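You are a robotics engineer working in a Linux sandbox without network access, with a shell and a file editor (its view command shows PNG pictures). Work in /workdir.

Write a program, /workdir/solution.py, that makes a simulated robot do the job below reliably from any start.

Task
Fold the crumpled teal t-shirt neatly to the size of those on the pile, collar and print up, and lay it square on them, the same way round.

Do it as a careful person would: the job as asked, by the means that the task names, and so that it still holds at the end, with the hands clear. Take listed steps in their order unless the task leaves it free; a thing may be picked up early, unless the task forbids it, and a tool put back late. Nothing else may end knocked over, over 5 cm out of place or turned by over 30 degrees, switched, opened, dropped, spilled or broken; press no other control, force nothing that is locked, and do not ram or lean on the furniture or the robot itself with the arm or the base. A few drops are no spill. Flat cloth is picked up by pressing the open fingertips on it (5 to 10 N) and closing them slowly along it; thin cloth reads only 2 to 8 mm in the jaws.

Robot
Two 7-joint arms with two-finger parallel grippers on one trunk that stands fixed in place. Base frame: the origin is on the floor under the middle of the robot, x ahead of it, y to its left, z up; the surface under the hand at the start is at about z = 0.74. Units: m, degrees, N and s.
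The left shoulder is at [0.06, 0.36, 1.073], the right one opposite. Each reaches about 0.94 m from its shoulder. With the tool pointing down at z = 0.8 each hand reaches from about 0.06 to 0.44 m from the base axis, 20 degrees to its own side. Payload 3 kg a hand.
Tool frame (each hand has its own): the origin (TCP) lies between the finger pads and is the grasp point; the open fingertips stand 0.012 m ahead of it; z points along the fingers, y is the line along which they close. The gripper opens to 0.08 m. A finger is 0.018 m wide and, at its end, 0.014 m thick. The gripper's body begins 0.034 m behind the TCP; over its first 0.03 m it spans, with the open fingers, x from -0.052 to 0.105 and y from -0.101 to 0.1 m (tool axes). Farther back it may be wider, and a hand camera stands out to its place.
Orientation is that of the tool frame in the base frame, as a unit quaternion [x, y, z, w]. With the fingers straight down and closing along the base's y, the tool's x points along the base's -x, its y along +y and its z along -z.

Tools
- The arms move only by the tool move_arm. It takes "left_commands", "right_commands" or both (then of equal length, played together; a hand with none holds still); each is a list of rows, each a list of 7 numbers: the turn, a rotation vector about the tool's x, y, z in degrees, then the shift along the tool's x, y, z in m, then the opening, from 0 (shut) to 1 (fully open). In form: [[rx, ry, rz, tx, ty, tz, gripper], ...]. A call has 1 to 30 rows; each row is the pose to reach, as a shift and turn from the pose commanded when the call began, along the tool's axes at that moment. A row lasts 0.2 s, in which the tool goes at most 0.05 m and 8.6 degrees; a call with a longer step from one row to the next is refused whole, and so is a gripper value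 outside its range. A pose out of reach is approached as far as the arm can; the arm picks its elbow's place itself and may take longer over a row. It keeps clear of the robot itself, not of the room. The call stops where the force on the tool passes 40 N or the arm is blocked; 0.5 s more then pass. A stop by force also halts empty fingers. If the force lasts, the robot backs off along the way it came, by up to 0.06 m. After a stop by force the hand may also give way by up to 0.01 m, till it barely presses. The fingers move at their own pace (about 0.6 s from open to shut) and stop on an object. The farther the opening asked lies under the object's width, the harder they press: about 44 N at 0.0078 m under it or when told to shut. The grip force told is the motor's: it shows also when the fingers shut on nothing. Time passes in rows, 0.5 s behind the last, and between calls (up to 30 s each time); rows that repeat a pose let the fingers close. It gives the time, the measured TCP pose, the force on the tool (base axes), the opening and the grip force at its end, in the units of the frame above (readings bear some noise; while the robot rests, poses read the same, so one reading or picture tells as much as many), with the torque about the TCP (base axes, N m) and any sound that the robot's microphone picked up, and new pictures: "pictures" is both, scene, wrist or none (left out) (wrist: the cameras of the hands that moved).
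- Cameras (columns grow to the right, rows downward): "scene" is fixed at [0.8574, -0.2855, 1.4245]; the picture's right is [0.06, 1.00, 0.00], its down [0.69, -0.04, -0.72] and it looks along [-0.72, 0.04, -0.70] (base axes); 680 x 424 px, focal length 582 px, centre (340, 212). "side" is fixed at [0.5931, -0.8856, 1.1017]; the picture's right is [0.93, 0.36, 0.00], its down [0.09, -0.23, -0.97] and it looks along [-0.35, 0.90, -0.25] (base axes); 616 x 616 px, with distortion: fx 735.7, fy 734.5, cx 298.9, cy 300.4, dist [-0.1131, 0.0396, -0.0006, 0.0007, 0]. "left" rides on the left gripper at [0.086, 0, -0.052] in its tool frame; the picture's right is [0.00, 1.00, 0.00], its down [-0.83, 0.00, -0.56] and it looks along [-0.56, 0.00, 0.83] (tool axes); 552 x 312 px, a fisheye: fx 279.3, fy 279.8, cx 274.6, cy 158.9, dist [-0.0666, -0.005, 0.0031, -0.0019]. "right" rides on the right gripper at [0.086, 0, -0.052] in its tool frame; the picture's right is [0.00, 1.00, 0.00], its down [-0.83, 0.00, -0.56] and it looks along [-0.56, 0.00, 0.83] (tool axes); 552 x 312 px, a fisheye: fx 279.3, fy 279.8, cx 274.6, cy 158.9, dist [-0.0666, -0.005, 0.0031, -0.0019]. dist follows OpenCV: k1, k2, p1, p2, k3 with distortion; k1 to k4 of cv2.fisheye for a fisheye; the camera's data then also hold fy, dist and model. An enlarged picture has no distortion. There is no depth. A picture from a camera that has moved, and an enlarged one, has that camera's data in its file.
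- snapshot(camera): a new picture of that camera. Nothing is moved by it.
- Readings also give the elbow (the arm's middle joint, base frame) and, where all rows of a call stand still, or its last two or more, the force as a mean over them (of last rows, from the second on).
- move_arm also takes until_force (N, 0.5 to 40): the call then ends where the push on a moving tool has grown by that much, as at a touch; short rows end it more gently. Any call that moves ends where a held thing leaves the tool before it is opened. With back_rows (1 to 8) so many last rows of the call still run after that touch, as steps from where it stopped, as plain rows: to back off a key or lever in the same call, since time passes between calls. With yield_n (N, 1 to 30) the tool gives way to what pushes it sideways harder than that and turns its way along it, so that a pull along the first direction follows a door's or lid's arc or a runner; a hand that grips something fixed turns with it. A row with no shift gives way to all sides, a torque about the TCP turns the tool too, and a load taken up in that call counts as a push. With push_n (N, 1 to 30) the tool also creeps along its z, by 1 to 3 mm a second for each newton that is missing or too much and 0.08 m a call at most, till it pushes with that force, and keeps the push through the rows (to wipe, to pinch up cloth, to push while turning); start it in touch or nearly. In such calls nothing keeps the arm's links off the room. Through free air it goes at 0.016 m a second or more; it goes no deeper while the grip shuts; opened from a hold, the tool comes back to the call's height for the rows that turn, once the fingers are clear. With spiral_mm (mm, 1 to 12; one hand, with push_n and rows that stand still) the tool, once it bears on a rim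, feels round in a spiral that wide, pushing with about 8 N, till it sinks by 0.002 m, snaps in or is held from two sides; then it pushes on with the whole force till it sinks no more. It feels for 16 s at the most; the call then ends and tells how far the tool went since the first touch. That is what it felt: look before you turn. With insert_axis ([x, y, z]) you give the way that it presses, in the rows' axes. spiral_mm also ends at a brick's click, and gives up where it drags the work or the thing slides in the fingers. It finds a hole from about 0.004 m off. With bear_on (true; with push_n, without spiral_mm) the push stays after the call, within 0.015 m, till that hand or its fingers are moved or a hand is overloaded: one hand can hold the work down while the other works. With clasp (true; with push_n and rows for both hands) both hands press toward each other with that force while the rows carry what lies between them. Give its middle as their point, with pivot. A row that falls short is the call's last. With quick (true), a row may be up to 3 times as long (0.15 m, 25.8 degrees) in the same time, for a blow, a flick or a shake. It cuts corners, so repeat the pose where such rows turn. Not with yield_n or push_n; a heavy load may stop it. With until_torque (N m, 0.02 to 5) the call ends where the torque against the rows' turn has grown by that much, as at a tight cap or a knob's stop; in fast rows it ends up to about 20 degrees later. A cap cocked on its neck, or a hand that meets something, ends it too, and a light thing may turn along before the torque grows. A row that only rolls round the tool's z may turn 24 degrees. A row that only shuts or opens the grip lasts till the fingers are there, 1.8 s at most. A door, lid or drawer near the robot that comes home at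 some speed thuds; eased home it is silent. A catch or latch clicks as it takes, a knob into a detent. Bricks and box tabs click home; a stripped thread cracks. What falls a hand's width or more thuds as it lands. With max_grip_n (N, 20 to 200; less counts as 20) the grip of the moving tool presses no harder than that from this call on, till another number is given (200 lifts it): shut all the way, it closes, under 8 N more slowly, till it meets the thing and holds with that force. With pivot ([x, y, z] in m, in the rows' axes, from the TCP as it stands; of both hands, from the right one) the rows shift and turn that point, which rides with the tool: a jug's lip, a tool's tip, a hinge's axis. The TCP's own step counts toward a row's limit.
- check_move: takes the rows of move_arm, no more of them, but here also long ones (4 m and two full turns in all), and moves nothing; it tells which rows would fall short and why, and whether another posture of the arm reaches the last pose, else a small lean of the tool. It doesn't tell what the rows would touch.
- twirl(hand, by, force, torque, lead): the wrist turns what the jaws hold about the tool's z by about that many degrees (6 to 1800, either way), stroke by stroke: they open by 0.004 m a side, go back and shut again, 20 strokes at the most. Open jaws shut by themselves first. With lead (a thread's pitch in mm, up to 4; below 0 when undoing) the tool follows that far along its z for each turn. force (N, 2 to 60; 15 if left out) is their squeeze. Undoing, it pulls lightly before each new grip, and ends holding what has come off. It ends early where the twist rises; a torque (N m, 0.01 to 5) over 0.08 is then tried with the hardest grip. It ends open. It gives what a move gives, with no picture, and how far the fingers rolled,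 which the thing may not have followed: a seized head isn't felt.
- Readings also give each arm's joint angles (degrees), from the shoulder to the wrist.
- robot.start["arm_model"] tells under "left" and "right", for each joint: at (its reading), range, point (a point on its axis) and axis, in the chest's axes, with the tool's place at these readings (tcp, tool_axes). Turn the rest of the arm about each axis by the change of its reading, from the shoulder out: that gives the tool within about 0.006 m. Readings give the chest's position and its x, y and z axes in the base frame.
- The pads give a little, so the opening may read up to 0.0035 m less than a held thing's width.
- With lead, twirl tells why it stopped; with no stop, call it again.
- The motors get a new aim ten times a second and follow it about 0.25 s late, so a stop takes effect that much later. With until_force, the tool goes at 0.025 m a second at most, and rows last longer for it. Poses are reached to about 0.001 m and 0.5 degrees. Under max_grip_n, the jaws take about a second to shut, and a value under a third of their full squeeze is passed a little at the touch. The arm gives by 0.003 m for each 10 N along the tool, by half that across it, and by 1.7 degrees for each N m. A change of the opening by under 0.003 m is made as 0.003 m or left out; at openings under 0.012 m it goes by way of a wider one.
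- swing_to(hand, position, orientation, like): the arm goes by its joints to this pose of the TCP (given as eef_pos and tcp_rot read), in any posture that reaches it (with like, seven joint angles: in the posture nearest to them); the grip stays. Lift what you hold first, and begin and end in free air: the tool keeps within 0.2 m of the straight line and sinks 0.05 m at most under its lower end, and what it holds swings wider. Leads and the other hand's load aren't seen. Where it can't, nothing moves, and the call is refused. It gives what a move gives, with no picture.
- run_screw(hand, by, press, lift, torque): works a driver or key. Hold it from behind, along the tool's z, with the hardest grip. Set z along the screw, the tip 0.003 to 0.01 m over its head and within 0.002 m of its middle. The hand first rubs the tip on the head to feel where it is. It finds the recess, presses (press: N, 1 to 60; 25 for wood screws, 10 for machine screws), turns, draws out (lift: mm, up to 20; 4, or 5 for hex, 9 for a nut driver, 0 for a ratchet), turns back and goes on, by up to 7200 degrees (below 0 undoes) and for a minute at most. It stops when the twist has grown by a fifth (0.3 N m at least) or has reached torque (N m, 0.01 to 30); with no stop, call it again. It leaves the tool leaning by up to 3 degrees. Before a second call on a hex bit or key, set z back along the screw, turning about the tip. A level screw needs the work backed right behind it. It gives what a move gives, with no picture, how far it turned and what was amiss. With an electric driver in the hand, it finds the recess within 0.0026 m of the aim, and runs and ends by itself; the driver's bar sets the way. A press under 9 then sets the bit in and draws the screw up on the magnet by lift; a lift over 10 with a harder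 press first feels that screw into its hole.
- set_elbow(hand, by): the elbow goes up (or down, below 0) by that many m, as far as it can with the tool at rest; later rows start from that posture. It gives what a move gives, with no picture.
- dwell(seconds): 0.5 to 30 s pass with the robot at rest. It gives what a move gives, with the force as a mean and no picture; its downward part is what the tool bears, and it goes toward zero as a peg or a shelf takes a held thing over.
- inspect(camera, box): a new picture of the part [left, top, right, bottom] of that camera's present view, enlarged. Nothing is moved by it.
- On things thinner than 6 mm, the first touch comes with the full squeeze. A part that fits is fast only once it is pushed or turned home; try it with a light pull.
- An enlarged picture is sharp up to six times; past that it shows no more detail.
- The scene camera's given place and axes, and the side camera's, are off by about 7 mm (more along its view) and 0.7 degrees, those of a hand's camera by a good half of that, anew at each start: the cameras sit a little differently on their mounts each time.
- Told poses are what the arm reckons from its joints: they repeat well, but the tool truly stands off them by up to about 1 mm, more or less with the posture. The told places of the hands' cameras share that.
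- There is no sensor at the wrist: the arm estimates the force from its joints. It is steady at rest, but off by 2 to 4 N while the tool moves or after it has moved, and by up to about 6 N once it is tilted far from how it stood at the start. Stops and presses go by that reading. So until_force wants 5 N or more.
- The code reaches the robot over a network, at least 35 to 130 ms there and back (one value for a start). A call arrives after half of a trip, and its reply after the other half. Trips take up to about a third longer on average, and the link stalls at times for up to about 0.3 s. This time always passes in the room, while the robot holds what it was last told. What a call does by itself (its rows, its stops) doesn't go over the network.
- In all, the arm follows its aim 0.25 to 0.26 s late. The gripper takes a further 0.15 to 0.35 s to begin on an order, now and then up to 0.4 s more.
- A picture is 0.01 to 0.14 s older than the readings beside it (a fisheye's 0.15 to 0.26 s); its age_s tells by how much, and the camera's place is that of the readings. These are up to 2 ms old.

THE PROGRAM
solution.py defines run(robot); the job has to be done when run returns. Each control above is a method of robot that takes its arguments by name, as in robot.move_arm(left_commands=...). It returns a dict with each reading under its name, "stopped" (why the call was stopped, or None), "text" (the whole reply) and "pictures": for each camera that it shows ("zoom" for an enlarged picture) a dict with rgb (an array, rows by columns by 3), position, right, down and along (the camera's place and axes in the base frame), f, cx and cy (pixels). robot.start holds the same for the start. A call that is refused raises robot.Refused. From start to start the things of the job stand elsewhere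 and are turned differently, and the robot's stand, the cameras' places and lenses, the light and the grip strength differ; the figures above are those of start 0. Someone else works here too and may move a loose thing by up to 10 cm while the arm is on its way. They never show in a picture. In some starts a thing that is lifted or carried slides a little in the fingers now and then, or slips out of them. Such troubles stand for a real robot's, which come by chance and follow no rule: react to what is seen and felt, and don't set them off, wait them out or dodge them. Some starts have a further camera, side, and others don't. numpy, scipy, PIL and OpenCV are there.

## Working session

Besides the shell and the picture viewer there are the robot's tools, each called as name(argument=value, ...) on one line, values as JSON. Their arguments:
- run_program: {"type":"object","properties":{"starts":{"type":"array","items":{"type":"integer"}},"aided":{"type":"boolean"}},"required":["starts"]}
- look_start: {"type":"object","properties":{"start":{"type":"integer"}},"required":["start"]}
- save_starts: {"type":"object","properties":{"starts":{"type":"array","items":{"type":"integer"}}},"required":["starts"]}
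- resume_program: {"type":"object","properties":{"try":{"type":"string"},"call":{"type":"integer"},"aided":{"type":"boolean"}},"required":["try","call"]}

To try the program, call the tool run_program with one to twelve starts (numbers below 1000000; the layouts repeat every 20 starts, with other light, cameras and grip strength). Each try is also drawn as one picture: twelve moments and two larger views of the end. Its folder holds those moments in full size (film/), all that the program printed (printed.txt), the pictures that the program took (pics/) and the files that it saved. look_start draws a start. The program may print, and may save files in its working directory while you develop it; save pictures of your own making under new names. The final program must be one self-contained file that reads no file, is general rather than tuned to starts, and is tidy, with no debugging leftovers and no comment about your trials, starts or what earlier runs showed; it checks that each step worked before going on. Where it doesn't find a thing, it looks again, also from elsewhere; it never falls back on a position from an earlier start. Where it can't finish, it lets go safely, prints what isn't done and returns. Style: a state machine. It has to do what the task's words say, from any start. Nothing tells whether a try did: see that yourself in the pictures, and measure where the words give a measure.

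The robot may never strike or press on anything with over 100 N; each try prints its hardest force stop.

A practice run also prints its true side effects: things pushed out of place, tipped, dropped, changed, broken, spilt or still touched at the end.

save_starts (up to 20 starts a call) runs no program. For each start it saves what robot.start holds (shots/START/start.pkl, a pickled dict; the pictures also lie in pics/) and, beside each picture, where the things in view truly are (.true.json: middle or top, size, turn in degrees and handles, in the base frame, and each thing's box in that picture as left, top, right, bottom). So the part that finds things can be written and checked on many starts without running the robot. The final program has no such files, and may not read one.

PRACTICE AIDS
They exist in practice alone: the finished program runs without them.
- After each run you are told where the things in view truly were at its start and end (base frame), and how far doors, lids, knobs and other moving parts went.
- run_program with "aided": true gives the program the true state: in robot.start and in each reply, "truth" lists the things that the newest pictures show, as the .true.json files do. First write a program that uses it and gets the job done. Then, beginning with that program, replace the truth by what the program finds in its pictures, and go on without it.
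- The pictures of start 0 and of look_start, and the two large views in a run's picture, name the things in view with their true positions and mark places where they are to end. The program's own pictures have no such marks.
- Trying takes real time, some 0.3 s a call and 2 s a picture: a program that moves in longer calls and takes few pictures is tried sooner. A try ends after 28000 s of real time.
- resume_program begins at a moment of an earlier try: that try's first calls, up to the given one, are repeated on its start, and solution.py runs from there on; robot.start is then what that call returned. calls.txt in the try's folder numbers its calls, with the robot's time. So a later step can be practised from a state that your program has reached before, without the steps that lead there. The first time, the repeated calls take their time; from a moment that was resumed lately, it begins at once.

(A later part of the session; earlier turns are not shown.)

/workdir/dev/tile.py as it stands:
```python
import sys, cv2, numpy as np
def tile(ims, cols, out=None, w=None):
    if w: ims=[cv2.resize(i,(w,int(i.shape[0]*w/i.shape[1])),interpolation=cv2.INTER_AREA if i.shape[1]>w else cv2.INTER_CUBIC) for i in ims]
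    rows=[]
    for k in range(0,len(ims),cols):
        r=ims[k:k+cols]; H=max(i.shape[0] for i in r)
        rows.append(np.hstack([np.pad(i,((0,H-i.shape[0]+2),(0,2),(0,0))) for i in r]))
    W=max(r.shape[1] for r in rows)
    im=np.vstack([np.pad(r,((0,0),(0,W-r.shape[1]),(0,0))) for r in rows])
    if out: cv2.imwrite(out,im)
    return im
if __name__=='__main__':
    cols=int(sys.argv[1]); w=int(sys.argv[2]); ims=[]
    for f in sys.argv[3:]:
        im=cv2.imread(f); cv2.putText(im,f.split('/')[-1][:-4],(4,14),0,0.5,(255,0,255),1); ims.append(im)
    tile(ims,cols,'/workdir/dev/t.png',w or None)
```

View /workdir/dev/t.png

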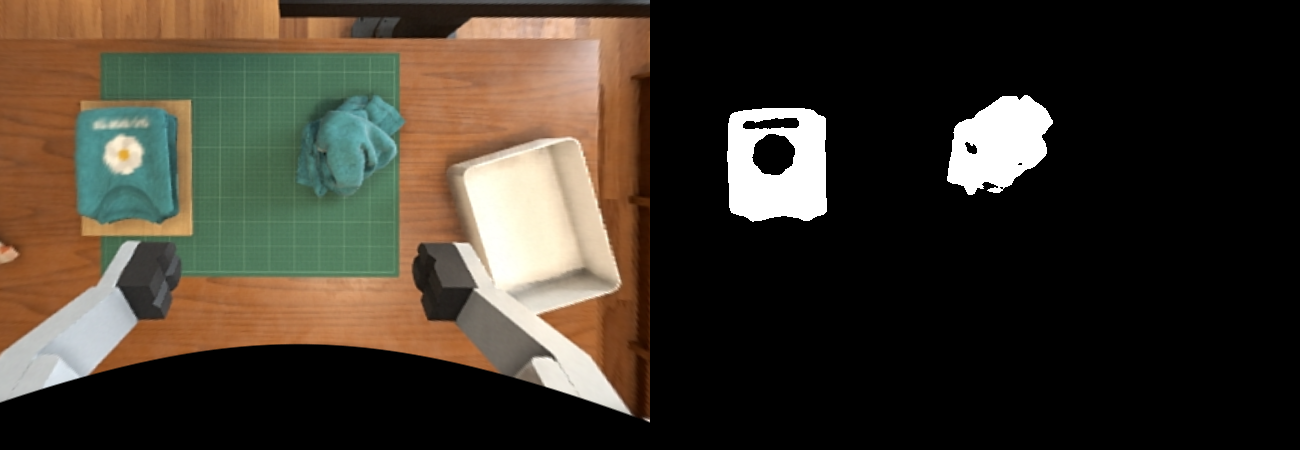

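run_program(starts=[0,8,3,19], aided=true)

```text
start 0: the program ran to its end; ended at 69 s after 24 calls; force stops 0; side effects: none; picture: runs/004_start0/film.png
truly, at the start (base frame, m): teal t-shirt middle [0.447, -0.359, 0.772], its own corners (two of the hem, then the upper outer ends) [[0.526, -0.354, 0.741], [0.454, -0.363, 0.741], [0.398, -0.261, 0.741], [0.502, -0.436, 0.741]], the middle of its top edge [0.363, -0.337, 0.745], 20% lying open; washing tub middle [0.595, -0.02, 0.775], turned 17.0 degrees
truly, at the end (base frame, m): teal t-shirt middle [0.508, -0.401, 0.753], its own corners (two of the hem, then the upper outer ends) [[0.566, -0.254, 0.742], [0.67, -0.386, 0.742], [0.697, -0.415, 0.75], [0.342, -0.362, 0.785]], the middle of its top edge [0.479, -0.32, 0.759], 44% lying open; washing tub middle [0.595, -0.02, 0.775], turned 17.0 degrees
2], [0.378, -0.387, 0.759], [0.338, -0.342, 0.745], [0.556, -0.393, 0.743]], 'lies_open': 0.26, 'neck': [0.392, -0.383, 0.742]}
tip [ 0.51931466 -0.40837562]
[18] move_arm real 6.7 sim 51.1 stop=None l:[0.4498, 0.1499, 1.0999] F[0.5, -1.6, -1.9] w0.0799 r:[0.5193, -0.4086, 0.8765] F[-0.5, -1.0, -0.8] w0.0396
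     {'top_z': 0.817, 'own_corners': [[0.444, -0.346, 0.742], [0.378, -0.387, 0.759], [0.338, -0.342, 0.745], [0.556, -0.393, 0.743]], 'lies_open': 0.26, 'neck': [0.392, -0.383, 0.742]}
[19] move_arm real 7.3 sim 52.7 stop=None l:[0.4493, 0.1501, 1.1] F[0.7, -2.3, -1.3] w0.0799 r:[0.5208, -0.4088, 0.7543] F[0.6, 1.2, 16.1] w0.0396
     {'top_z': 0.817, 'own_corners': [[0.444, -0.346, 0.742], [0.378, -0.387, 0.759], [0.338, -0.342, 0.745], [0.557, -0.394, 0.743]], 'lies_open': 0.26, 'neck': [0.392, -0.383, 0.742]}
[20] move_arm real 16.4 sim 55.1 stop=None l:[0.4495, 0.1499, 1.1] F[0.9, -2.4, -1.4] w0.0799 r:[0.5212, -0.4091, 0.7545] F[0.1, -1.6, 13.8] w0.0033
     {'top_z': 0.817, 'own_corners': [[0.444, -0.346, 0.742], [0.378, -0.387, 0.759], [0.338, -0.342, 0.745], [0.554, -0.399, 0.752]], 'lies_open': 0.24, 'neck': [0.392, -0.383, 0.742]}
[21] move_arm real 31.6 sim 58.8 stop=None l:[0.4498, 0.1496, 1.0999] F[1.9, -0.6, -2.2] w0.0799 r:[0.7386, -0.3789, 1.3371] F[-0.6, -0.3, -0.4] w0.0033
     {'top_z': 1.344, 'own_corners': [[0.801, -0.344, 1.02], [0.709, -0.365, 0.859], [0.741, -0.389, 0.905], [0.776, -0.37, 1.339]], 'lies_open': 0.12, 'neck': [0.788, -0.375, 1.13]}
[22] move_arm real 26.6 sim 64.2 stop=None l:[0.4498, 0.1496, 1.0999] F[0.8, -0.8, -1.2] w0.0799 r:[0.3206, -0.3798, 0.855] F[-0.1, -2.5, -0.5] w0.0799
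     {'top_z': 0.786, 'own_corners': [[0.566, -0.254, 0.742], [0.67, -0.386, 0.742], [0.697, -0.415, 0.75], [0.342, -0.362, 0.784]], 'lies_open': 0.44, 'neck': [0.479, -0.32, 0.759]}
[23] move_arm real 8.8 sim 68.5 stop=None l:[0.4499, 0.1494, 1.0998] F[1.1, -0.8, -3.1] w0.0799 r:[0.5482, -0.3989, 1.356] F[1.3, -1.1, -1.8] w0.0799
     {'top_z': 0.786, 'own_corners': [[0.566, -0.254, 0.742], [0.67, -0.386, 0.742], [0.697, -0.415, 0.75], [0.342, -0.362, 0.785]], 'lies_open': 0.44, 'neck': [0.479, -0.32, 0.759]}
[24] inspect real 0.9 sim 68.5 stop=None l:[0.4499, 0.1494, 1.0998] F[1.1, -0.8, -3.1] w0.0799 r:[0.5482, -0.3989, 1.356] F[1.3, -1.1, -1.8] w0.0799
     {'top_z': 0.786, 'own_corners': [[0.566, -0.254, 0.742], [0.67, -0.386, 0.742], [0.697, -0.415, 0.75], [0.342, -0.362, 0.785]], 'lies_open': 0.44, 'neck': [0.479, -0.32, 0.759]}

start 8: the program ran to its end; ended at 73 s after 24 calls; force stops 2, the hardest at 47 N; side effects: none; picture: runs/004_start8/film.png
truly, at the start (base frame, m): teal t-shirt middle [0.453, -0.291, 0.772], its own corners (two of the hem, then the upper outer ends) [[0.374, -0.295, 0.741], [0.446, -0.286, 0.741], [0.503, -0.389, 0.741], [0.398, -0.214, 0.741]], the middle of its top edge [0.537, -0.313, 0.745], 20% lying open; folded t-shirt middle [0.477, -0.704, 0.777], turned -58.0 degrees; folded t-shirt middle [0.483, -0.699, 0.756], turned -61.0 degrees; pile board middle [0.479, -0.698, 0.743], turned -60.0 degrees; washing tub middle [0.613, 0.027, 0.775], turned -6.0 degrees
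truly, at the end (base frame, m): teal t-shirt middle [0.381, -0.368, 0.756], its own corners (two of the hem, then the upper outer ends) [[0.599, -0.385, 0.751], [0.521, -0.334, 0.756], [0.281, -0.48, 0.742], [0.397, -0.334, 0.766]], the middle of its top edge [0.308, -0.331, 0.791], 32% lying open; washing tub middle [0.613, 0.027, 0.775], turned -6.0 degrees
 -0.81]
left_width: 0.0801
left_grasp_force: 0.0
left_joint angles: [96.4, -98.7, -85.0, 171.7, 11.2, -27.9, -101.1]
left_elbow: [0.1771, 0.6619, 1.0319]
right_eef_pos: [0.4338, -0.3605, 0.757]
right_tcp_rot: [0.001, 1.0, 0.001, -0.001]
right_force: [-2.0, -0.5, 5.9]
right_moment: [0.3, 0.08, 0.25]
right_width: 0.0398
right_grasp_force: 0.7
right_joint angles: [81.2, 51.9, -62.7, 148.9, 89.3, 44.5, -57.8]
right_elbow: [0.174, -0.1019, 1.238]
right joints allow a turn about the tool's z of: [170.0, -150.0]
chest position: [0.0001, 0.0004, 1.0732]
chest axes: [[1.0, 0.0, -0.0001], [0.0, 1.0, -0.0003], [0.0001, 0.0003, 1.0]]
stops so far: 2, the hardest at 47 N
stopped in row 5 (right hand): the force on the tool passed its limit at 41 N (the readings are from after the stop); the commanded pose is now the measured one
[20] move_arm real 21.4 sim 59.5 stop=None l:[0.4501, 0.1502, 1.0999] F[4.0, 0.5, -1.4] w0.0801 r:[0.4346, -0.361, 0.7564] F[-2.9, -0.5, 13.5] w0.0076
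     {'top_z': 0.815, 'own_corners': [[0.362, -0.442, 0.742], [0.333, -0.389, 0.755], [0.448, -0.416, 0.742], [0.412, -0.356, 0.741]], 'lies_open': 0.16, 'neck': [0.424, -0.343, 0.747]}
[21] move_arm real 26.3 sim 63.2 stop=None l:[0.4502, 0.1503, 1.0999] F[4.0, 1.1, -1.2] w0.0801 r:[0.739, -0.3805, 1.3397] F[-1.3, -0.3, 1.1] w0.007
     {'top_z': 1.346, 'own_corners': [[0.762, -0.394, 0.966], [0.742, -0.366, 1.045], [0.783, -0.405, 1.313], [0.753, -0.36, 1.207]], 'lies_open': 0.08, 'neck': [0.733, -0.362, 1.326]}
[22] move_arm real 53.2 sim 69.5 stop=None l:[0.4503, 0.15, 1.0999] F[3.7, 1.0, -1.0] w0.0801 r:[0.3205, -0.3802, 0.8577] F[-1.1, -2.1, 1.0] w0.0798
     {'top_z': 0.797, 'own_corners': [[0.599, -0.385, 0.751], [0.521, -0.334, 0.756], [0.281, -0.48, 0.742], [0.397, -0.334, 0.766]], 'lies_open': 0.32, 'neck': [0.308, -0.331, 0.791]}
[23] move_arm real 7.6 sim 73.3 stop=None l:[0.4502, 0.1498, 1.0999] F[3.7, 1.9, -0.5] w0.0801 r:[0.5477, -0.4011, 1.3559] F[-1.6, 0.0, 1.2] w0.0798
     {'top_z': 0.797, 'own_corners': [[0.599, -0.385, 0.751], [0.521, -0.334, 0.756], [0.281, -0.48, 0.742], [0.397, -0.334, 0.766]], 'lies_open': 0.32, 'neck': [0.308, -0.331, 0.791]}
[24] inspect real 1.1 sim 73.3 stop=None l:[0.4502, 0.1498, 1.0999] F[3.7, 1.9, -0.5] w0.0801 r:[0.5477, -0.4011, 1.3559] F[-1.6, 0.0, 1.2] w0.0798
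     {'top_z': 0.797, 'own_corners': [[0.599, -0.385, 0.751], [0.521, -0.334, 0.756], [0.281, -0.48, 0.742], [0.397, -0.334, 0.766]], 'lies_open': 0.32, 'neck': [0.308, -0.331, 0.791]}

start 3: the program ran to its end; ended at 73 s after 24 calls; force stops 0; side effects: none; picture: runs/004_start3/film.png
truly, at the start (base frame, m): teal t-shirt middle [0.497, -0.359, 0.772], its own corners (two of the hem, then the upper outer ends) [[0.576, -0.354, 0.741], [0.504, -0.363, 0.741], [0.448, -0.261, 0.741], [0.552, -0.436, 0.741]], the middle of its top edge [0.413, -0.337, 0.745], 20% lying open; folded t-shirt middle [0.472, -0.759, 0.777], turned -114.0 degrees; folded t-shirt middle [0.481, -0.754, 0.756], turned -116.0 degrees; pile board middle [0.478, -0.757, 0.743], turned -115.0 degrees; washing tub middle [0.667, -0.022, 0.775], turned 6.0 degrees
truly, at the end (base frame, m): teal t-shirt middle [0.442, -0.394, 0.753], its own corners (two of the hem, then the upper outer ends) [[0.649, -0.425, 0.742], [0.601, -0.351, 0.76], [0.42, -0.296, 0.757], [0.536, -0.341, 0.763]], the middle of its top edge [0.328, -0.423, 0.777], 35% lying open; washing tub middle [0.667, -0.022, 0.775], turned 6.0 degrees
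corners': [[0.423, -0.352, 0.771], [0.367, -0.39, 0.76], [0.449, -0.349, 0.741], [0.534, -0.403, 0.746]], 'lies_open': 0.22, 'neck': [0.528, -0.39, 0.742]}
tip [ 0.51844444 -0.34383007]
[18] move_arm real 3.0 sim 50.9 stop=None l:[0.4502, 0.1499, 1.1] F[-1.0, -0.5, 1.4] w0.08 r:[0.5182, -0.3439, 0.8771] F[1.1, -1.7, 0.3] w0.0398
     {'top_z': 0.812, 'own_corners': [[0.423, -0.352, 0.771], [0.367, -0.39, 0.76], [0.449, -0.349, 0.741], [0.534, -0.403, 0.746]], 'lies_open': 0.22, 'neck': [0.528, -0.39, 0.742]}
[19] move_arm real 7.6 sim 52.4 stop=None l:[0.4499, 0.1498, 1.1002] F[-0.2, -0.3, 2.5] w0.08 r:[0.5194, -0.3435, 0.7549] F[-1.5, -0.5, 19.5] w0.0398
     {'top_z': 0.812, 'own_corners': [[0.425, -0.351, 0.769], [0.368, -0.389, 0.761], [0.449, -0.349, 0.741], [0.534, -0.403, 0.742]], 'lies_open': 0.22, 'neck': [0.529, -0.39, 0.742]}
[20] move_arm real 58.2 sim 59.8 stop=None l:[0.4499, 0.1497, 1.1002] F[0.1, -0.4, 2.4] w0.08 r:[0.5196, -0.3452, 0.7547] F[-0.3, -3.9, 14.3] w0.0078
     {'top_z': 0.812, 'own_corners': [[0.425, -0.349, 0.77], [0.369, -0.387, 0.761], [0.448, -0.349, 0.741], [0.535, -0.39, 0.742]], 'lies_open': 0.22, 'neck': [0.529, -0.378, 0.742]}
[21] move_arm real 33.2 sim 63.4 stop=None l:[0.4502, 0.1497, 1.1] F[0.8, 0.2, 3.2] w0.08 r:[0.738, -0.3818, 1.3378] F[1.4, 0.8, -1.1] w0.0039
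     {'top_z': 1.345, 'own_corners': [[0.68, -0.428, 0.902], [0.722, -0.358, 0.947], [0.78, -0.357, 1.156], [0.765, -0.376, 1.042]], 'lies_open': 0.1, 'neck': [0.764, -0.392, 1.301]}
[22] move_arm real 43.8 sim 69.2 stop=None l:[0.4501, 0.1491, 1.1] F[-0.7, 0.9, 1.1] w0.08 r:[0.3202, -0.3801, 0.8547] F[-0.6, -1.5, -1.2] w0.08
     {'top_z': 0.785, 'own_corners': [[0.649, -0.425, 0.742], [0.601, -0.351, 0.76], [0.42, -0.296, 0.757], [0.536, -0.341, 0.763]], 'lies_open': 0.35, 'neck': [0.328, -0.423, 0.777]}
[23] move_arm real 11.3 sim 73.4 stop=None l:[0.4501, 0.1495, 1.1001] F[-0.7, -0.7, 2.8] w0.08 r:[0.5479, -0.4021, 1.3562] F[-2.3, -3.4, 2.5] w0.08
     {'top_z': 0.785, 'own_corners': [[0.649, -0.425, 0.742], [0.601, -0.351, 0.76], [0.42, -0.296, 0.757], [0.536, -0.341, 0.763]], 'lies_open': 0.35, 'neck': [0.328, -0.423, 0.777]}
[24] inspect real 0.9 sim 73.4 stop=None l:[0.4501, 0.1495, 1.1001] F[-0.7, -0.7, 2.8] w0.08 r:[0.5479, -0.4021, 1.3562] F[-2.3, -3.4, 2.5] w0.08
     {'top_z': 0.785, 'own_corners': [[0.649, -0.425, 0.742], [0.601, -0.351, 0.76], [0.42, -0.296, 0.757], [0.536, -0.341, 0.763]], 'lies_open': 0.35, 'neck': [0.328, -0.423, 0.777]}

start 19: the program ran to its end; ended at 80 s after 24 calls; force stops 2, the hardest at 46 N; side effects: none; picture: runs/004_start19/film.png
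truly, at the start (base frame, m): teal t-shirt middle [0.503, -0.441, 0.772], its own corners (two of the hem, then the upper outer ends) [[0.424, -0.445, 0.741], [0.496, -0.436, 0.741], [0.553, -0.539, 0.741], [0.448, -0.364, 0.741]], the middle of its top edge [0.587, -0.463, 0.745], 20% lying open; washing tub middle [0.672, -0.119, 0.775], turned 9.0 degrees
truly, at the end (base frame, m): teal t-shirt middle [0.482, -0.385, 0.755], its own corners (two of the hem, then the upper outer ends) [[0.626, -0.389, 0.781], [0.686, -0.386, 0.742], [0.625, -0.421, 0.775], [0.377, -0.389, 0.778]], the middle of its top edge [0.39, -0.376, 0.772], 35% lying open
: [-0.14, 0.08, 0.2]
left_width: 0.08
left_grasp_force: 0.0
left_joint angles: [35.5, -28.3, -23.8, 164.1, 124.0, 59.5, -153.9]
left_elbow: [0.012, 0.4349, 1.3869]
right_eef_pos: [0.4876, -0.3256, 0.7576]
right_tcp_rot: [0.0, 1.0, 0.0, 0.001]
right_force: [-2.3, 2.9, 7.2]
right_moment: [-0.28, -0.2, 0.11]
right_width: 0.0397
right_grasp_force: 0.1
right_joint angles: [84.3, 63.2, -66.0, 140.1, 89.3, 54.6, -49.8]
right_elbow: [0.165, -0.072, 1.186]
right joints allow a turn about the tool's z of: [160.0, -160.0]
chest position: [-0.0001, 0.0, 1.0731]
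chest axes: [[1.0, 0.0, 0.0001], [0.0, 1.0, -0.0001], [-0.0001, 0.0001, 1.0]]
stops so far: 2, the hardest at 46 N
stopped in row 5 (right hand): the force on the tool passed its limit at 46 N (the readings are from after the stop); the commanded pose is now the measured one
[20] move_arm real 13.3 sim 65.8 stop=None l:[0.4496, 0.1496, 1.1003] F[-0.1, -1.0, -0.3] w0.08 r:[0.4889, -0.3259, 0.7569] F[-2.6, 1.4, 14.7] w0.0061
     {'top_z': 0.822, 'own_corners': [[0.404, -0.428, 0.741], [0.342, -0.365, 0.76], [0.413, -0.446, 0.741], [0.477, -0.369, 0.741]], 'lies_open': 0.19, 'neck': [0.452, -0.409, 0.771]}
[21] move_arm real 40.8 sim 69.6 stop=None l:[0.4497, 0.1496, 1.1002] F[-0.1, -2.9, 0.4] w0.08 r:[0.7406, -0.3791, 1.3394] F[-1.1, -0.2, -0.4] w0.0047
     {'top_z': 1.342, 'own_corners': [[0.784, -0.414, 0.978], [0.726, -0.372, 0.882], [0.812, -0.425, 0.989], [0.788, -0.388, 1.279]], 'lies_open': 0.12, 'neck': [0.797, -0.392, 1.241]}
[22] move_arm real 51.8 sim 75.9 stop=None l:[0.4498, 0.1495, 1.1003] F[1.3, -1.7, -1.6] w0.08 r:[0.3204, -0.3809, 0.86] F[-1.8, 1.6, 0.3] w0.0798
     {'top_z': 0.797, 'own_corners': [[0.626, -0.389, 0.781], [0.686, -0.386, 0.742], [0.625, -0.421, 0.775], [0.377, -0.389, 0.778]], 'lies_open': 0.35, 'neck': [0.39, -0.376, 0.772]}
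[23] move_arm real 7.7 sim 80.0 stop=None l:[0.4498, 0.1498, 1.1002] F[0.1, -2.0, -1.0] w0.08 r:[0.5483, -0.4005, 1.356] F[-0.6, 1.2, 1.4] w0.0798
     {'top_z': 0.797, 'own_corners': [[0.626, -0.389, 0.781], [0.686, -0.386, 0.742], [0.625, -0.421, 0.775], [0.377, -0.389, 0.778]], 'lies_open': 0.35, 'neck': [0.39, -0.376, 0.772]}
[24] inspect real 1.0 sim 80.0 stop=None l:[0.4498, 0.1498, 1.1002] F[0.1, -2.0, -1.0] w0.08 r:[0.5483, -0.4005, 1.356] F[-0.6, 1.2, 1.4] w0.0798
     {'top_z': 0.797, 'own_corners': [[0.626, -0.389, 0.781], [0.686, -0.386, 0.742], [0.625, -0.421, 0.775], [0.377, -0.389, 0.778]], 'lies_open': 0.35, 'neck': [0.39, -0.376, 0.772]}
```

```bash
cd /workdir; for d in runs/004_*; do echo $d $(grep -o 'real [0-9.]*' $d/printed.txt | awk '{s+=$2} END{print s}') $(stat -c %y $d/film.png); done; ls runs/004_start0/pics | grep png | tr '\n' ' '; python3 dev/tile.py 4 400 runs/004_start{0,8,3,19}/pics/*zoom.png
```

```text
runs/004_start0 398.9 1970-01-01 00:00:00.000000000 +0000
runs/004_start19 580.8 1970-01-01 00:00:00.000000000 +0000
runs/004_start3 476.5 1970-01-01 00:00:00.000000000 +0000
runs/004_start8 511.4 1970-01-01 00:00:00.000000000 +0000
000_left.png 000_right.png 000_scene.png 000_side.png 002_right.png 004_zoom.png 006_right.png 009_left.png 009_right.png 009_scene.png 012_right.png 013_zoom.png 015_right.png 018_left.png 018_right.png 018_scene.png 021_right.png 022_zoom.png 025_right.png 027_left.png 027_right.png 027_scene.png 030_right.png 031_zoom.png 
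```

View /workdir/dev/t.png

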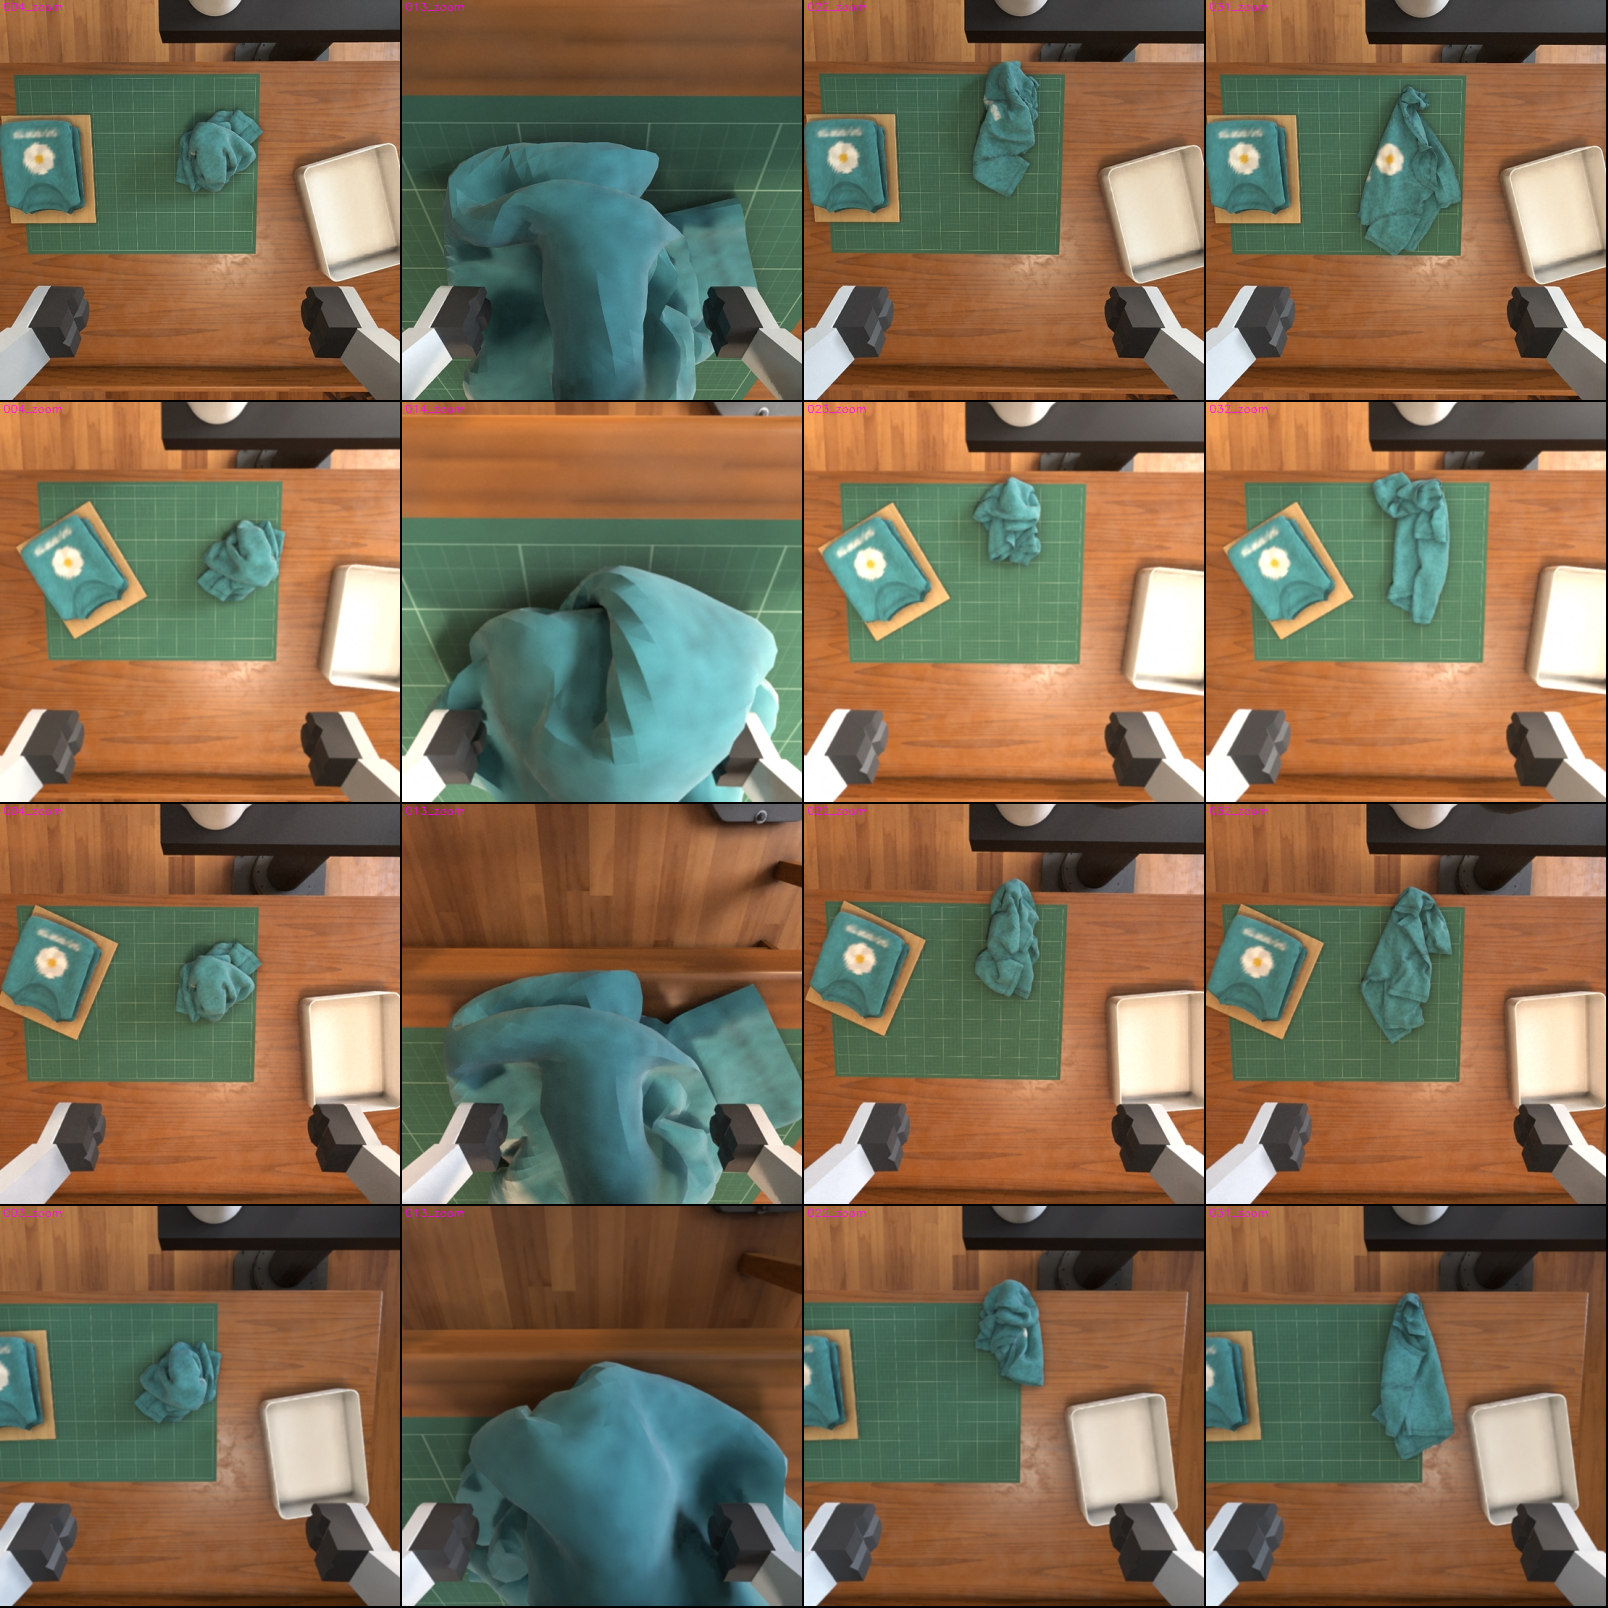

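```bash
cd /workdir; grep -E '^\[|stopped|short' runs/004_start0/printed.txt | sed 's/l:\[.*r:\[/r:[/' | cut -c1-260; python3 dev/tile.py 3 0 runs/004_start0/pics/{025_right,027_left,027_right}.png runs/004_start3/pics/{025_right,027_left,027_right}.png
```

```text
[1] move_arm real 2.1 sim 2.2 stop=None r:[0.4285, -0.4514, 1.0816] F[-1.4, -0.9, 0.9] w0.0799
[2] move_arm real 4.6 sim 5.2 stop=None r:[0.5486, -0.4007, 1.3577] F[0.0, -0.5, -1.6] w0.0799
[3] inspect real 1.4 sim 5.2 stop=None r:[0.5486, -0.4007, 1.3577] F[0.0, -0.5, -1.6] w0.0799
[4] move_arm real 3.2 sim 8.6 stop=None r:[0.4312, -0.3534, 0.8781] F[-0.7, -1.5, -0.1] w0.0799
[5] move_arm real 10.4 sim 10.2 stop=None r:[0.4325, -0.3534, 0.7968] F[0.3, -0.7, -1.2] w0.0799
[6] move_arm real 33.2 sim 14.1 stop=None r:[0.4322, -0.3534, 0.7993] F[0.1, -1.3, -0.2] w0.0089
[7] move_arm real 32.9 sim 17.2 stop=None r:[0.7396, -0.3805, 1.1277] F[-0.6, -0.6, 0.4] w0.0089
[8] move_arm real 45.3 sim 23.2 stop=None r:[0.3212, -0.3805, 0.791] F[0.4, -1.7, -0.7] w0.0799
[9] move_arm real 2.4 sim 24.1 stop=None r:[0.321, -0.3805, 0.7921] F[1.1, -0.5, -1.4] w0.0799
[10] inspect real 1.1 sim 24.1 stop=None r:[0.321, -0.3805, 0.7921] F[1.1, -0.5, -1.4] w0.0799
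[11] move_arm real 1.1 sim 25.5 stop=None r:[0.321, -0.3805, 0.7921] F[1.2, -0.6, -1.4] w0.0599
[12] move_arm real 14.8 sim 27.3 stop=None r:[0.4788, -0.4467, 0.761] F[-3.9, 0.7, 26.5] w0.04
[13] move_arm real 30.3 sim 29.9 stop=None r:[0.4801, -0.4456, 0.7618] F[-3.2, 1.7, 22.8] w0.0085
[14] move_arm real 35.4 sim 33.7 stop=None r:[0.7403, -0.3794, 1.3401] F[-1.6, 0.5, 1.1] w0.0078
[15] move_arm real 72.2 sim 43.4 stop=None r:[0.3205, -0.3796, 0.8608] F[1.1, -1.6, -0.5] w0.0795
[16] move_arm real 8.9 sim 47.3 stop=None r:[0.5485, -0.3988, 1.3563] F[0.2, -1.5, -1.6] w0.0795
[17] inspect real 1.3 sim 47.3 stop=None r:[0.5485, -0.3988, 1.3563] F[0.2, -1.5, -1.6] w0.0795
[18] move_arm real 6.7 sim 51.1 stop=None r:[0.5193, -0.4086, 0.8765] F[-0.5, -1.0, -0.8] w0.0396
[19] move_arm real 7.3 sim 52.7 stop=None r:[0.5208, -0.4088, 0.7543] F[0.6, 1.2, 16.1] w0.0396
[20] move_arm real 16.4 sim 55.1 stop=None r:[0.5212, -0.4091, 0.7545] F[0.1, -1.6, 13.8] w0.0033
[21] move_arm real 31.6 sim 58.8 stop=None r:[0.7386, -0.3789, 1.3371] F[-0.6, -0.3, -0.4] w0.0033
[22] move_arm real 26.6 sim 64.2 stop=None r:[0.3206, -0.3798, 0.855] F[-0.1, -2.5, -0.5] w0.0799
[23] move_arm real 8.8 sim 68.5 stop=None r:[0.5482, -0.3989, 1.356] F[1.3, -1.1, -1.8] w0.0799
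[24] inspect real 0.9 sim 68.5 stop=None r:[0.5482, -0.3989, 1.356] F[1.3, -1.1, -1.8] w0.0799[ WARN:0@0.032] global loadsave.cpp:275 findDecoder imread_('runs/004_start3/pics/027_left.png'): can't open/read file: check file path/integrity
[ WARN:0@0.032] global loadsave.cpp:275 findDecoder imread_('runs/004_start3/pics/027_right.png'): can't open/read file: check file path/integrity
Traceback (most recent call last):
  File "/workdir/dev/tile.py", line 16, in <module>
    tile(ims,cols,'/workdir/dev/t.png',w or None)
    ~~~~^^^^^^^^^^^^^^^^^^^^^^^^^^^^^^^^^^^^^^^^^
  File "/workdir/dev/tile.py", line 6, in tile
    r=ims[k:k+cols]; H=max(i.shape[0] for i in r)
                       ~~~^^^^^^^^^^^^^^^^^^^^^^^
  File "/workdir/dev/tile.py", line 6, in <genexpr>
    r=ims[k:k+cols]; H=max(i.shape[0] for i in r)
                           ^^^^^^^
AttributeError: 'NoneType' object has no attribute 'shape'
```

View /workdir/dev/t.png

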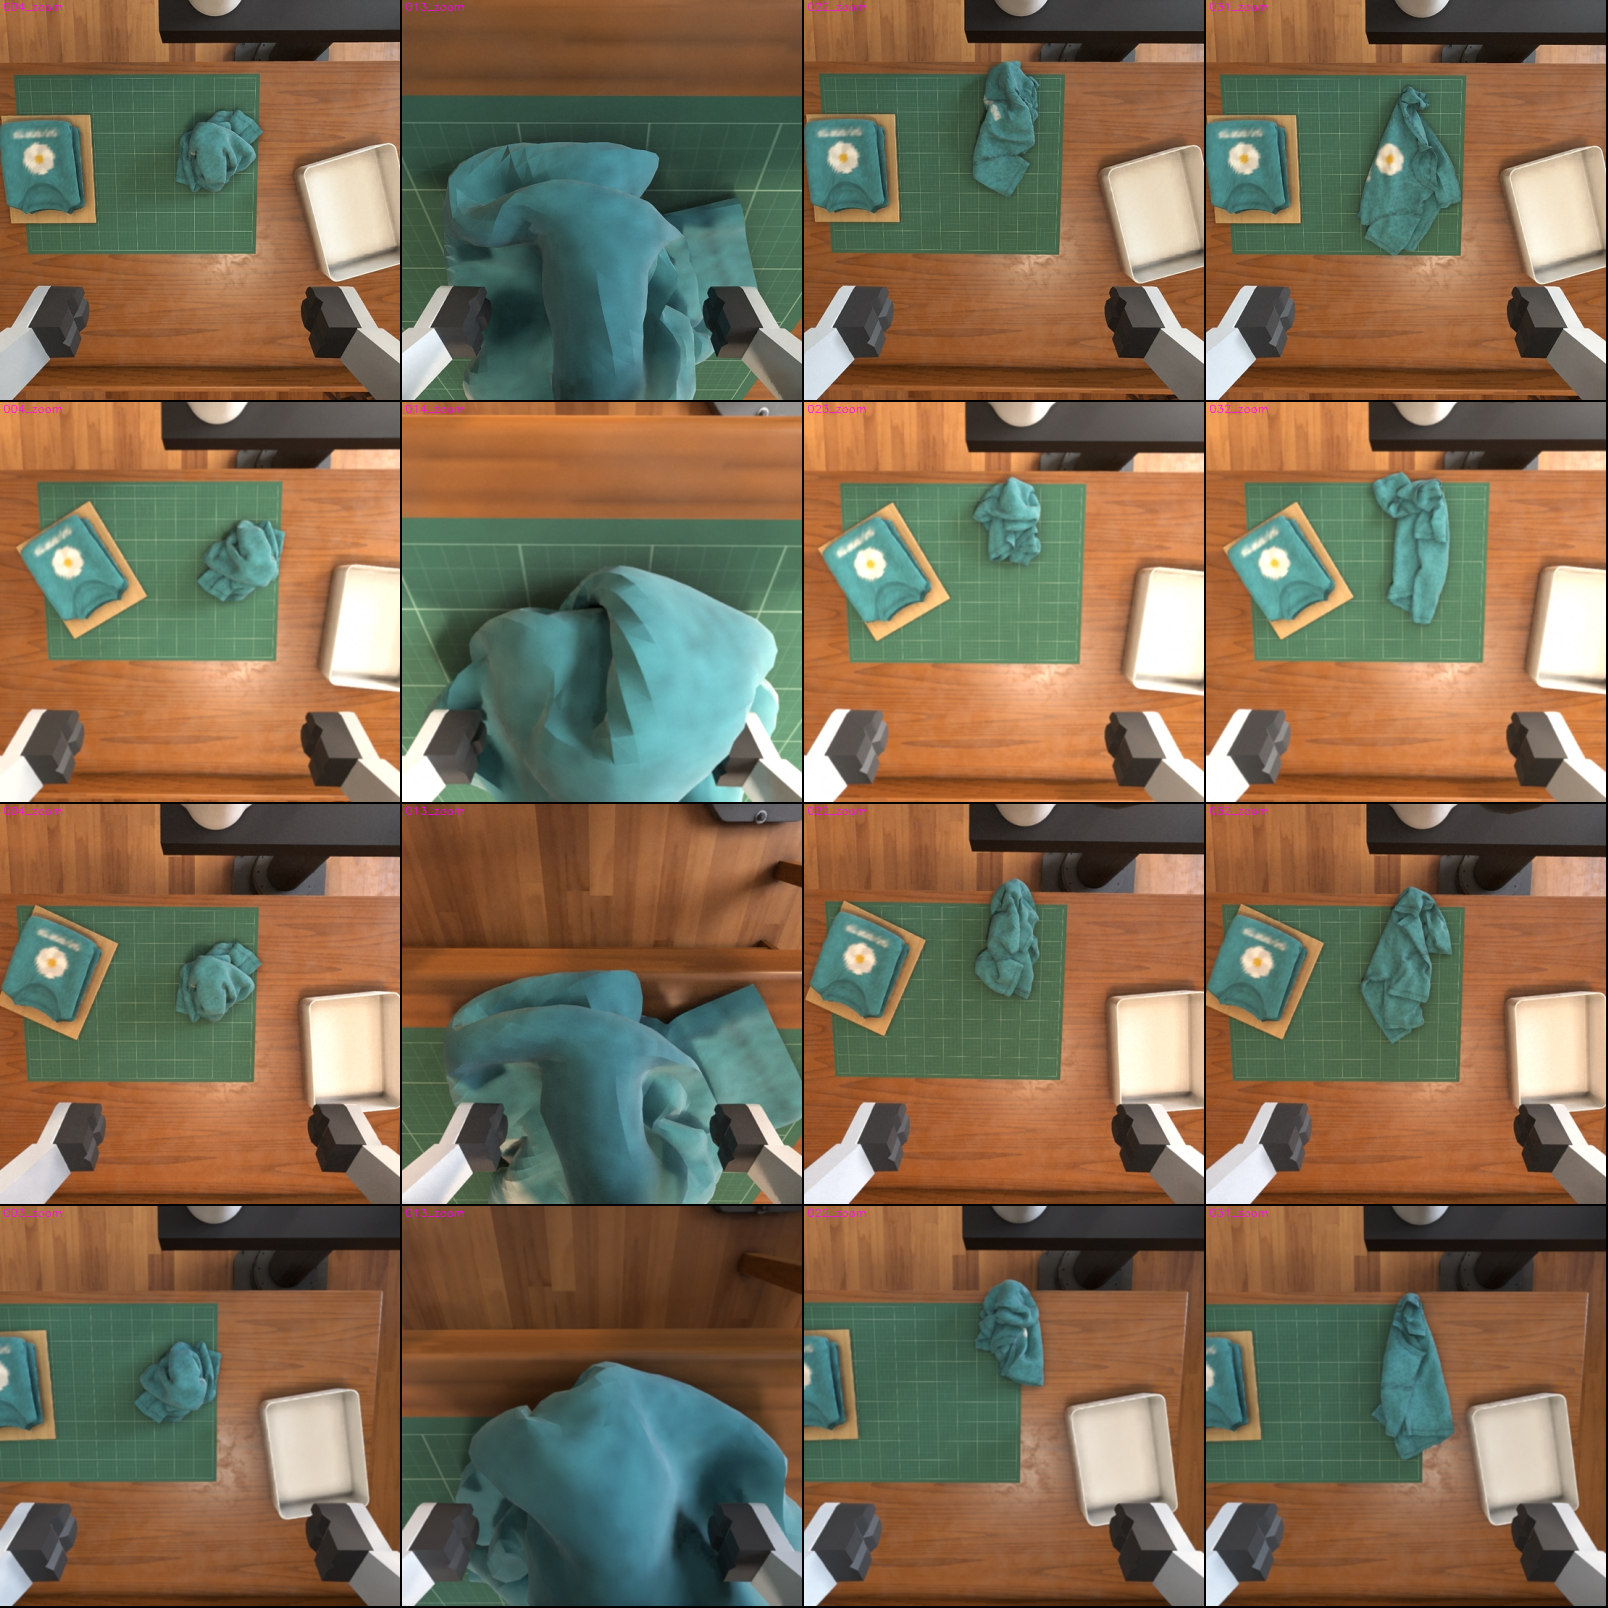

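```bash
cd /workdir; cat > dev/base1.py <<'E'
import time, pickle
import numpy as np, cv2
from scipy.spatial.transform import Rotation as Rot

TABLE = 0.74
DOWN = Rot.from_quat([0, 1, 0, 0])
HANDS = ("left", "right")
SH = {"left": np.array([0.06, 0.36, 1.073]), "right": np.array([0.06, -0.36, 1.073])}
LOG = open("log.txt", "w")
def log(*a): print(*a, file=LOG, flush=True)

def ori(yaw=0.0, pitch=0.0, roll=0.0):
    return Rot.from_euler("ZYX", [yaw, -pitch, roll], degrees=True) * DOWN

def wrist_dist(h, p, rot):
    z = rot.apply([0, 0, 1]); d = np.asarray(p) - 0.207 * z - SH[h]
    a = d @ z
    return np.hypot(np.linalg.norm(d - a * z) - 0.088, a)

def azim(h, p): return np.degrees(np.arctan2(p[1] - SH[h][1], p[0] - SH[h][0]))

def lean(h, p, yaw):
    """least lean in the arm's plane that keeps the wrist in comfortable reach"""
    a = np.radians(azim(h, p)); ax = np.array([np.sin(a), -np.cos(a), 0])
    best = None
    for t in sorted(range(-40, 91, 2), key=abs):
        r = Rot.from_rotvec(ax * np.radians(t)) * ori(yaw)
        d = wrist_dist(h, p, r); e = max(0.27 - d, d - 0.68, 0)
        if best is None or e < best[0] - 1e-4: best = (e, r)
        if e == 0: break
    return best[1]

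class Rig:
    def __init__(self, robot):
        self.robot = robot
        self.n = 0
        self.last = robot.start
        self.pos, self.rot, self.grip = {}, {}, {}
        self.truth = None
        for h in HANDS:
            self.sync(h)
            w = self.last[h + "_width"]
            self.grip[h] = 0.0 if self.last[h + "_grasp_force"] > 5 else min(1.0, w / 0.08)
    def sync(self, h):
        self.pos[h] = np.array(self.last[h + "_eef_pos"], float)
        self.rot[h] = Rot.from_quat(self.last[h + "_tcp_rot"])
    def call(self, name, **kw):
        t = time.time()
        r = getattr(self.robot, name)(**kw)
        self.n += 1
        if "time_s" in r: self.last = r
        L = self.last
        log(f"[{self.n}] {name} {time.time()-t:.0f}s t={L['time_s']} {r.get('stopped') or ''}",
              *[f"{h[0]}:{np.round(L[h+'_eef_pos'],3).tolist()} F{np.round(L[h+'_force']).astype(int).tolist()} w{L[h+'_width']*1000:.1f}" for h in HANDS if h+"_commands" in kw or kw.get("hand")==h])
        for line in r["text"].split("\n"):
            if len(line.split(":")[0]) > 25 and "joints allow" not in line and name != "inspect": log("   !", line)
        for th in r.get("truth", []) or []:
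            if "own_corners" in th:
                self.truth = th
                if r.get("pictures"): log("    ", th["own_corners"], th["neck"], th["lies_open"], th["top_z"])
                break
        if r.get("pictures"):
            pickle.dump({k: v for k, v in r.items()}, open(f"r{self.n:03d}.pkl", "wb"))
        return r
    def play(self, tracks, **opt):
        n = max(len(t) for t in tracks.values())
        pics = opt.pop("pictures", None)
        for i in range(0, n, 30):
            kw = dict(opt); ends = {}
            for h, t in tracks.items():
                t = (t + [t[-1]] * n)[:n][i:i + 30]
                inv = self.rot[h].inv()
                kw[h + "_commands"] = [[*map(float, (inv * r).as_rotvec(degrees=True)), *map(float, inv.apply(p - self.pos[h])), float(g)] for p, r, g in t]
                ends[h] = t[-1]
            if pics and i + 30 >= n: kw["pictures"] = pics
            r = self.call("move_arm", **kw)
            for h, (p, ro, g) in ends.items():
                self.grip[h] = g
                err = np.linalg.norm(p - r[h + "_eef_pos"])
                if r["stopped"] or "push_n" in opt or err > 0.012:
                    self.sync(h)
                    if "push_n" not in opt: log("   off", h, round(err, 3), r[h + "_joint angles"])
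                else: self.pos[h], self.rot[h] = np.array(p), ro
            if r["stopped"]: break
        return r
    def go(self, step=0.045, turn=8.0, left=None, right=None, **opt):
        """waypoints (pos, rot, grip, rows), None for unchanged; both hands pass their k-th waypoints together"""
        ways = {h: w for h, w in (("left", left), ("right", right)) if w}
        cur = {h: (self.pos[h], self.rot[h], self.grip[h]) for h in ways}
        out = {h: [] for h in ways}
        for k in range(max(map(len, ways.values()))):
            n, nxt = 1, {}
            for h, w in ways.items():
                p, r, g, m = (list(w[k] if k < len(w) else ()) + [None] * 4)[:4]
                p0, r0, g0 = cur[h]
                nxt[h] = (p0 if p is None else np.array(p, float), r0 if r is None else r, g0 if g is None else g)
                n = max(n, m or 1, int(np.ceil(max(np.linalg.norm(nxt[h][0] - p0) / step, np.degrees((r0.inv() * nxt[h][1]).magnitude()) / turn))))
            for h in ways:
                (p0, r0, g0), (p, r, g) = cur[h], nxt[h]
                d = (r0.inv() * r).as_rotvec()
                out[h] += [(p0 + f * (p - p0), r0 * Rot.from_rotvec(d * f), g0 + f * (g - g0)) for f in np.arange(1, n + 1) / n]
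            cur = nxt
        return self.play(out, **opt)
    def fast(self, **kw): return self.go(step=0.13, turn=22, quick=True, **kw)
    def swing(self, h, p, rot):
        x = rot.apply([0, 1, 0]); az = azim(h, p)
        rel = np.degrees(np.arctan2(-x[0], x[1])) - az
        j7 = rel if h == "left" else -rel
        j7 = (j7 + 225) % 360 - 225
        like = [-az if h == "left" else az, 0, 0, 115, 0, 65, j7]
        r = self.call("swing_to", hand=h, position=list(map(float, p)), orientation=rot.as_quat().tolist(), like=list(map(float, like)))
        log("   joints", r[h + "_joint angles"])
        self.sync(h)
        return r
    def snap(self, cam):
        return self.call("snapshot", camera=cam)

def look(R, x=0.55, y=-0.40):
    up = {h: [(R.pos[h] * [1, 1, 0] + [0, 0, max(0.90, R.pos[h][2])],)] for h in HANDS}
    up["left"].append(([0.42, 0.12, 1.10], ori(-45, 0), 1.0))
    up["right"].append(([x, y, 1.36], ori(0, -28), 1.0))
    R.fast(**up)
    return R.call("inspect", camera="right", box=[126, 5, 426, 305])

def pinch(R, picks, force=7, op=0.5, z0=0.772):
    """picks: hand -> (xy, rot)"""
    R.fast(**{h: [([p[0], p[1], 0.86], o, op), ([p[0], p[1], 0.80],)] for h, (p, o) in picks.items()})
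    R.go(**{h: [([p[0], p[1], z0],)] for h, (p, o) in picks.items()})
    for h in picks:
        ax = R.rot[h].inv().apply([0, 0, -1]).tolist()
        R.go(**{h: [(None, None, None, 6)]}, push_n=force, insert_axis=ax, pictures="wrist")
        R.go(**{h: [(None, None, 0, 1)]}, pictures="wrist")
E
cat > dev/e3.py <<'E'
def run(robot):
    R = Rig(robot)
    R.swing("left", [0.42, 0.0, 1.05], ori(-60, 0))
    a, b = np.array([0.345, -0.365]), np.array([0.675, -0.435])
    pinch(R, {"left": (a, ori(-70, 12)), "right": (b, ori(0, 0))}, z0=0.78)
    pl, pr = [0.50, -0.19, 1.20], [0.50, -0.57, 1.20]
    R.go(left=[([*a, 0.85],), (pl, ori(-20, 0))], right=[([*b, 0.85],), (pr, ori(20, 0))], pictures="both")
    R.snap("side")
    R.go(left=[([0.5, -0.165, 1.20],)], right=[([0.5, -0.595, 1.20],)], pictures="both")
    R.snap("side")
E
cat dev/base1.py dev/e3.py > solution.py
```

```text
(no output)
```

resume_program(try="runs/004_start0", call=24, aided=true)

```text
start 0: the program ran to its end; ended at 92 s after 11 calls; force stops 0; side effects: none; picture: runs/005_start0/film.png
truly, at the start (base frame, m): teal t-shirt middle [0.447, -0.359, 0.772], its own corners (two of the hem, then the upper outer ends) [[0.526, -0.354, 0.741], [0.454, -0.363, 0.741], [0.398, -0.261, 0.741], [0.502, -0.436, 0.741]], the middle of its top edge [0.363, -0.337, 0.745], 20% lying open; washing tub middle [0.595, -0.02, 0.775], turned 17.0 degrees
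truly, at the end (base frame, m): teal t-shirt middle [0.508, -0.401, 0.753], its own corners (two of the hem, then the upper outer ends) [[0.566, -0.254, 0.742], [0.67, -0.386, 0.742], [0.697, -0.415, 0.75], [0.342, -0.362, 0.785]], the middle of its top edge [0.479, -0.32, 0.759], 44% lying open
```

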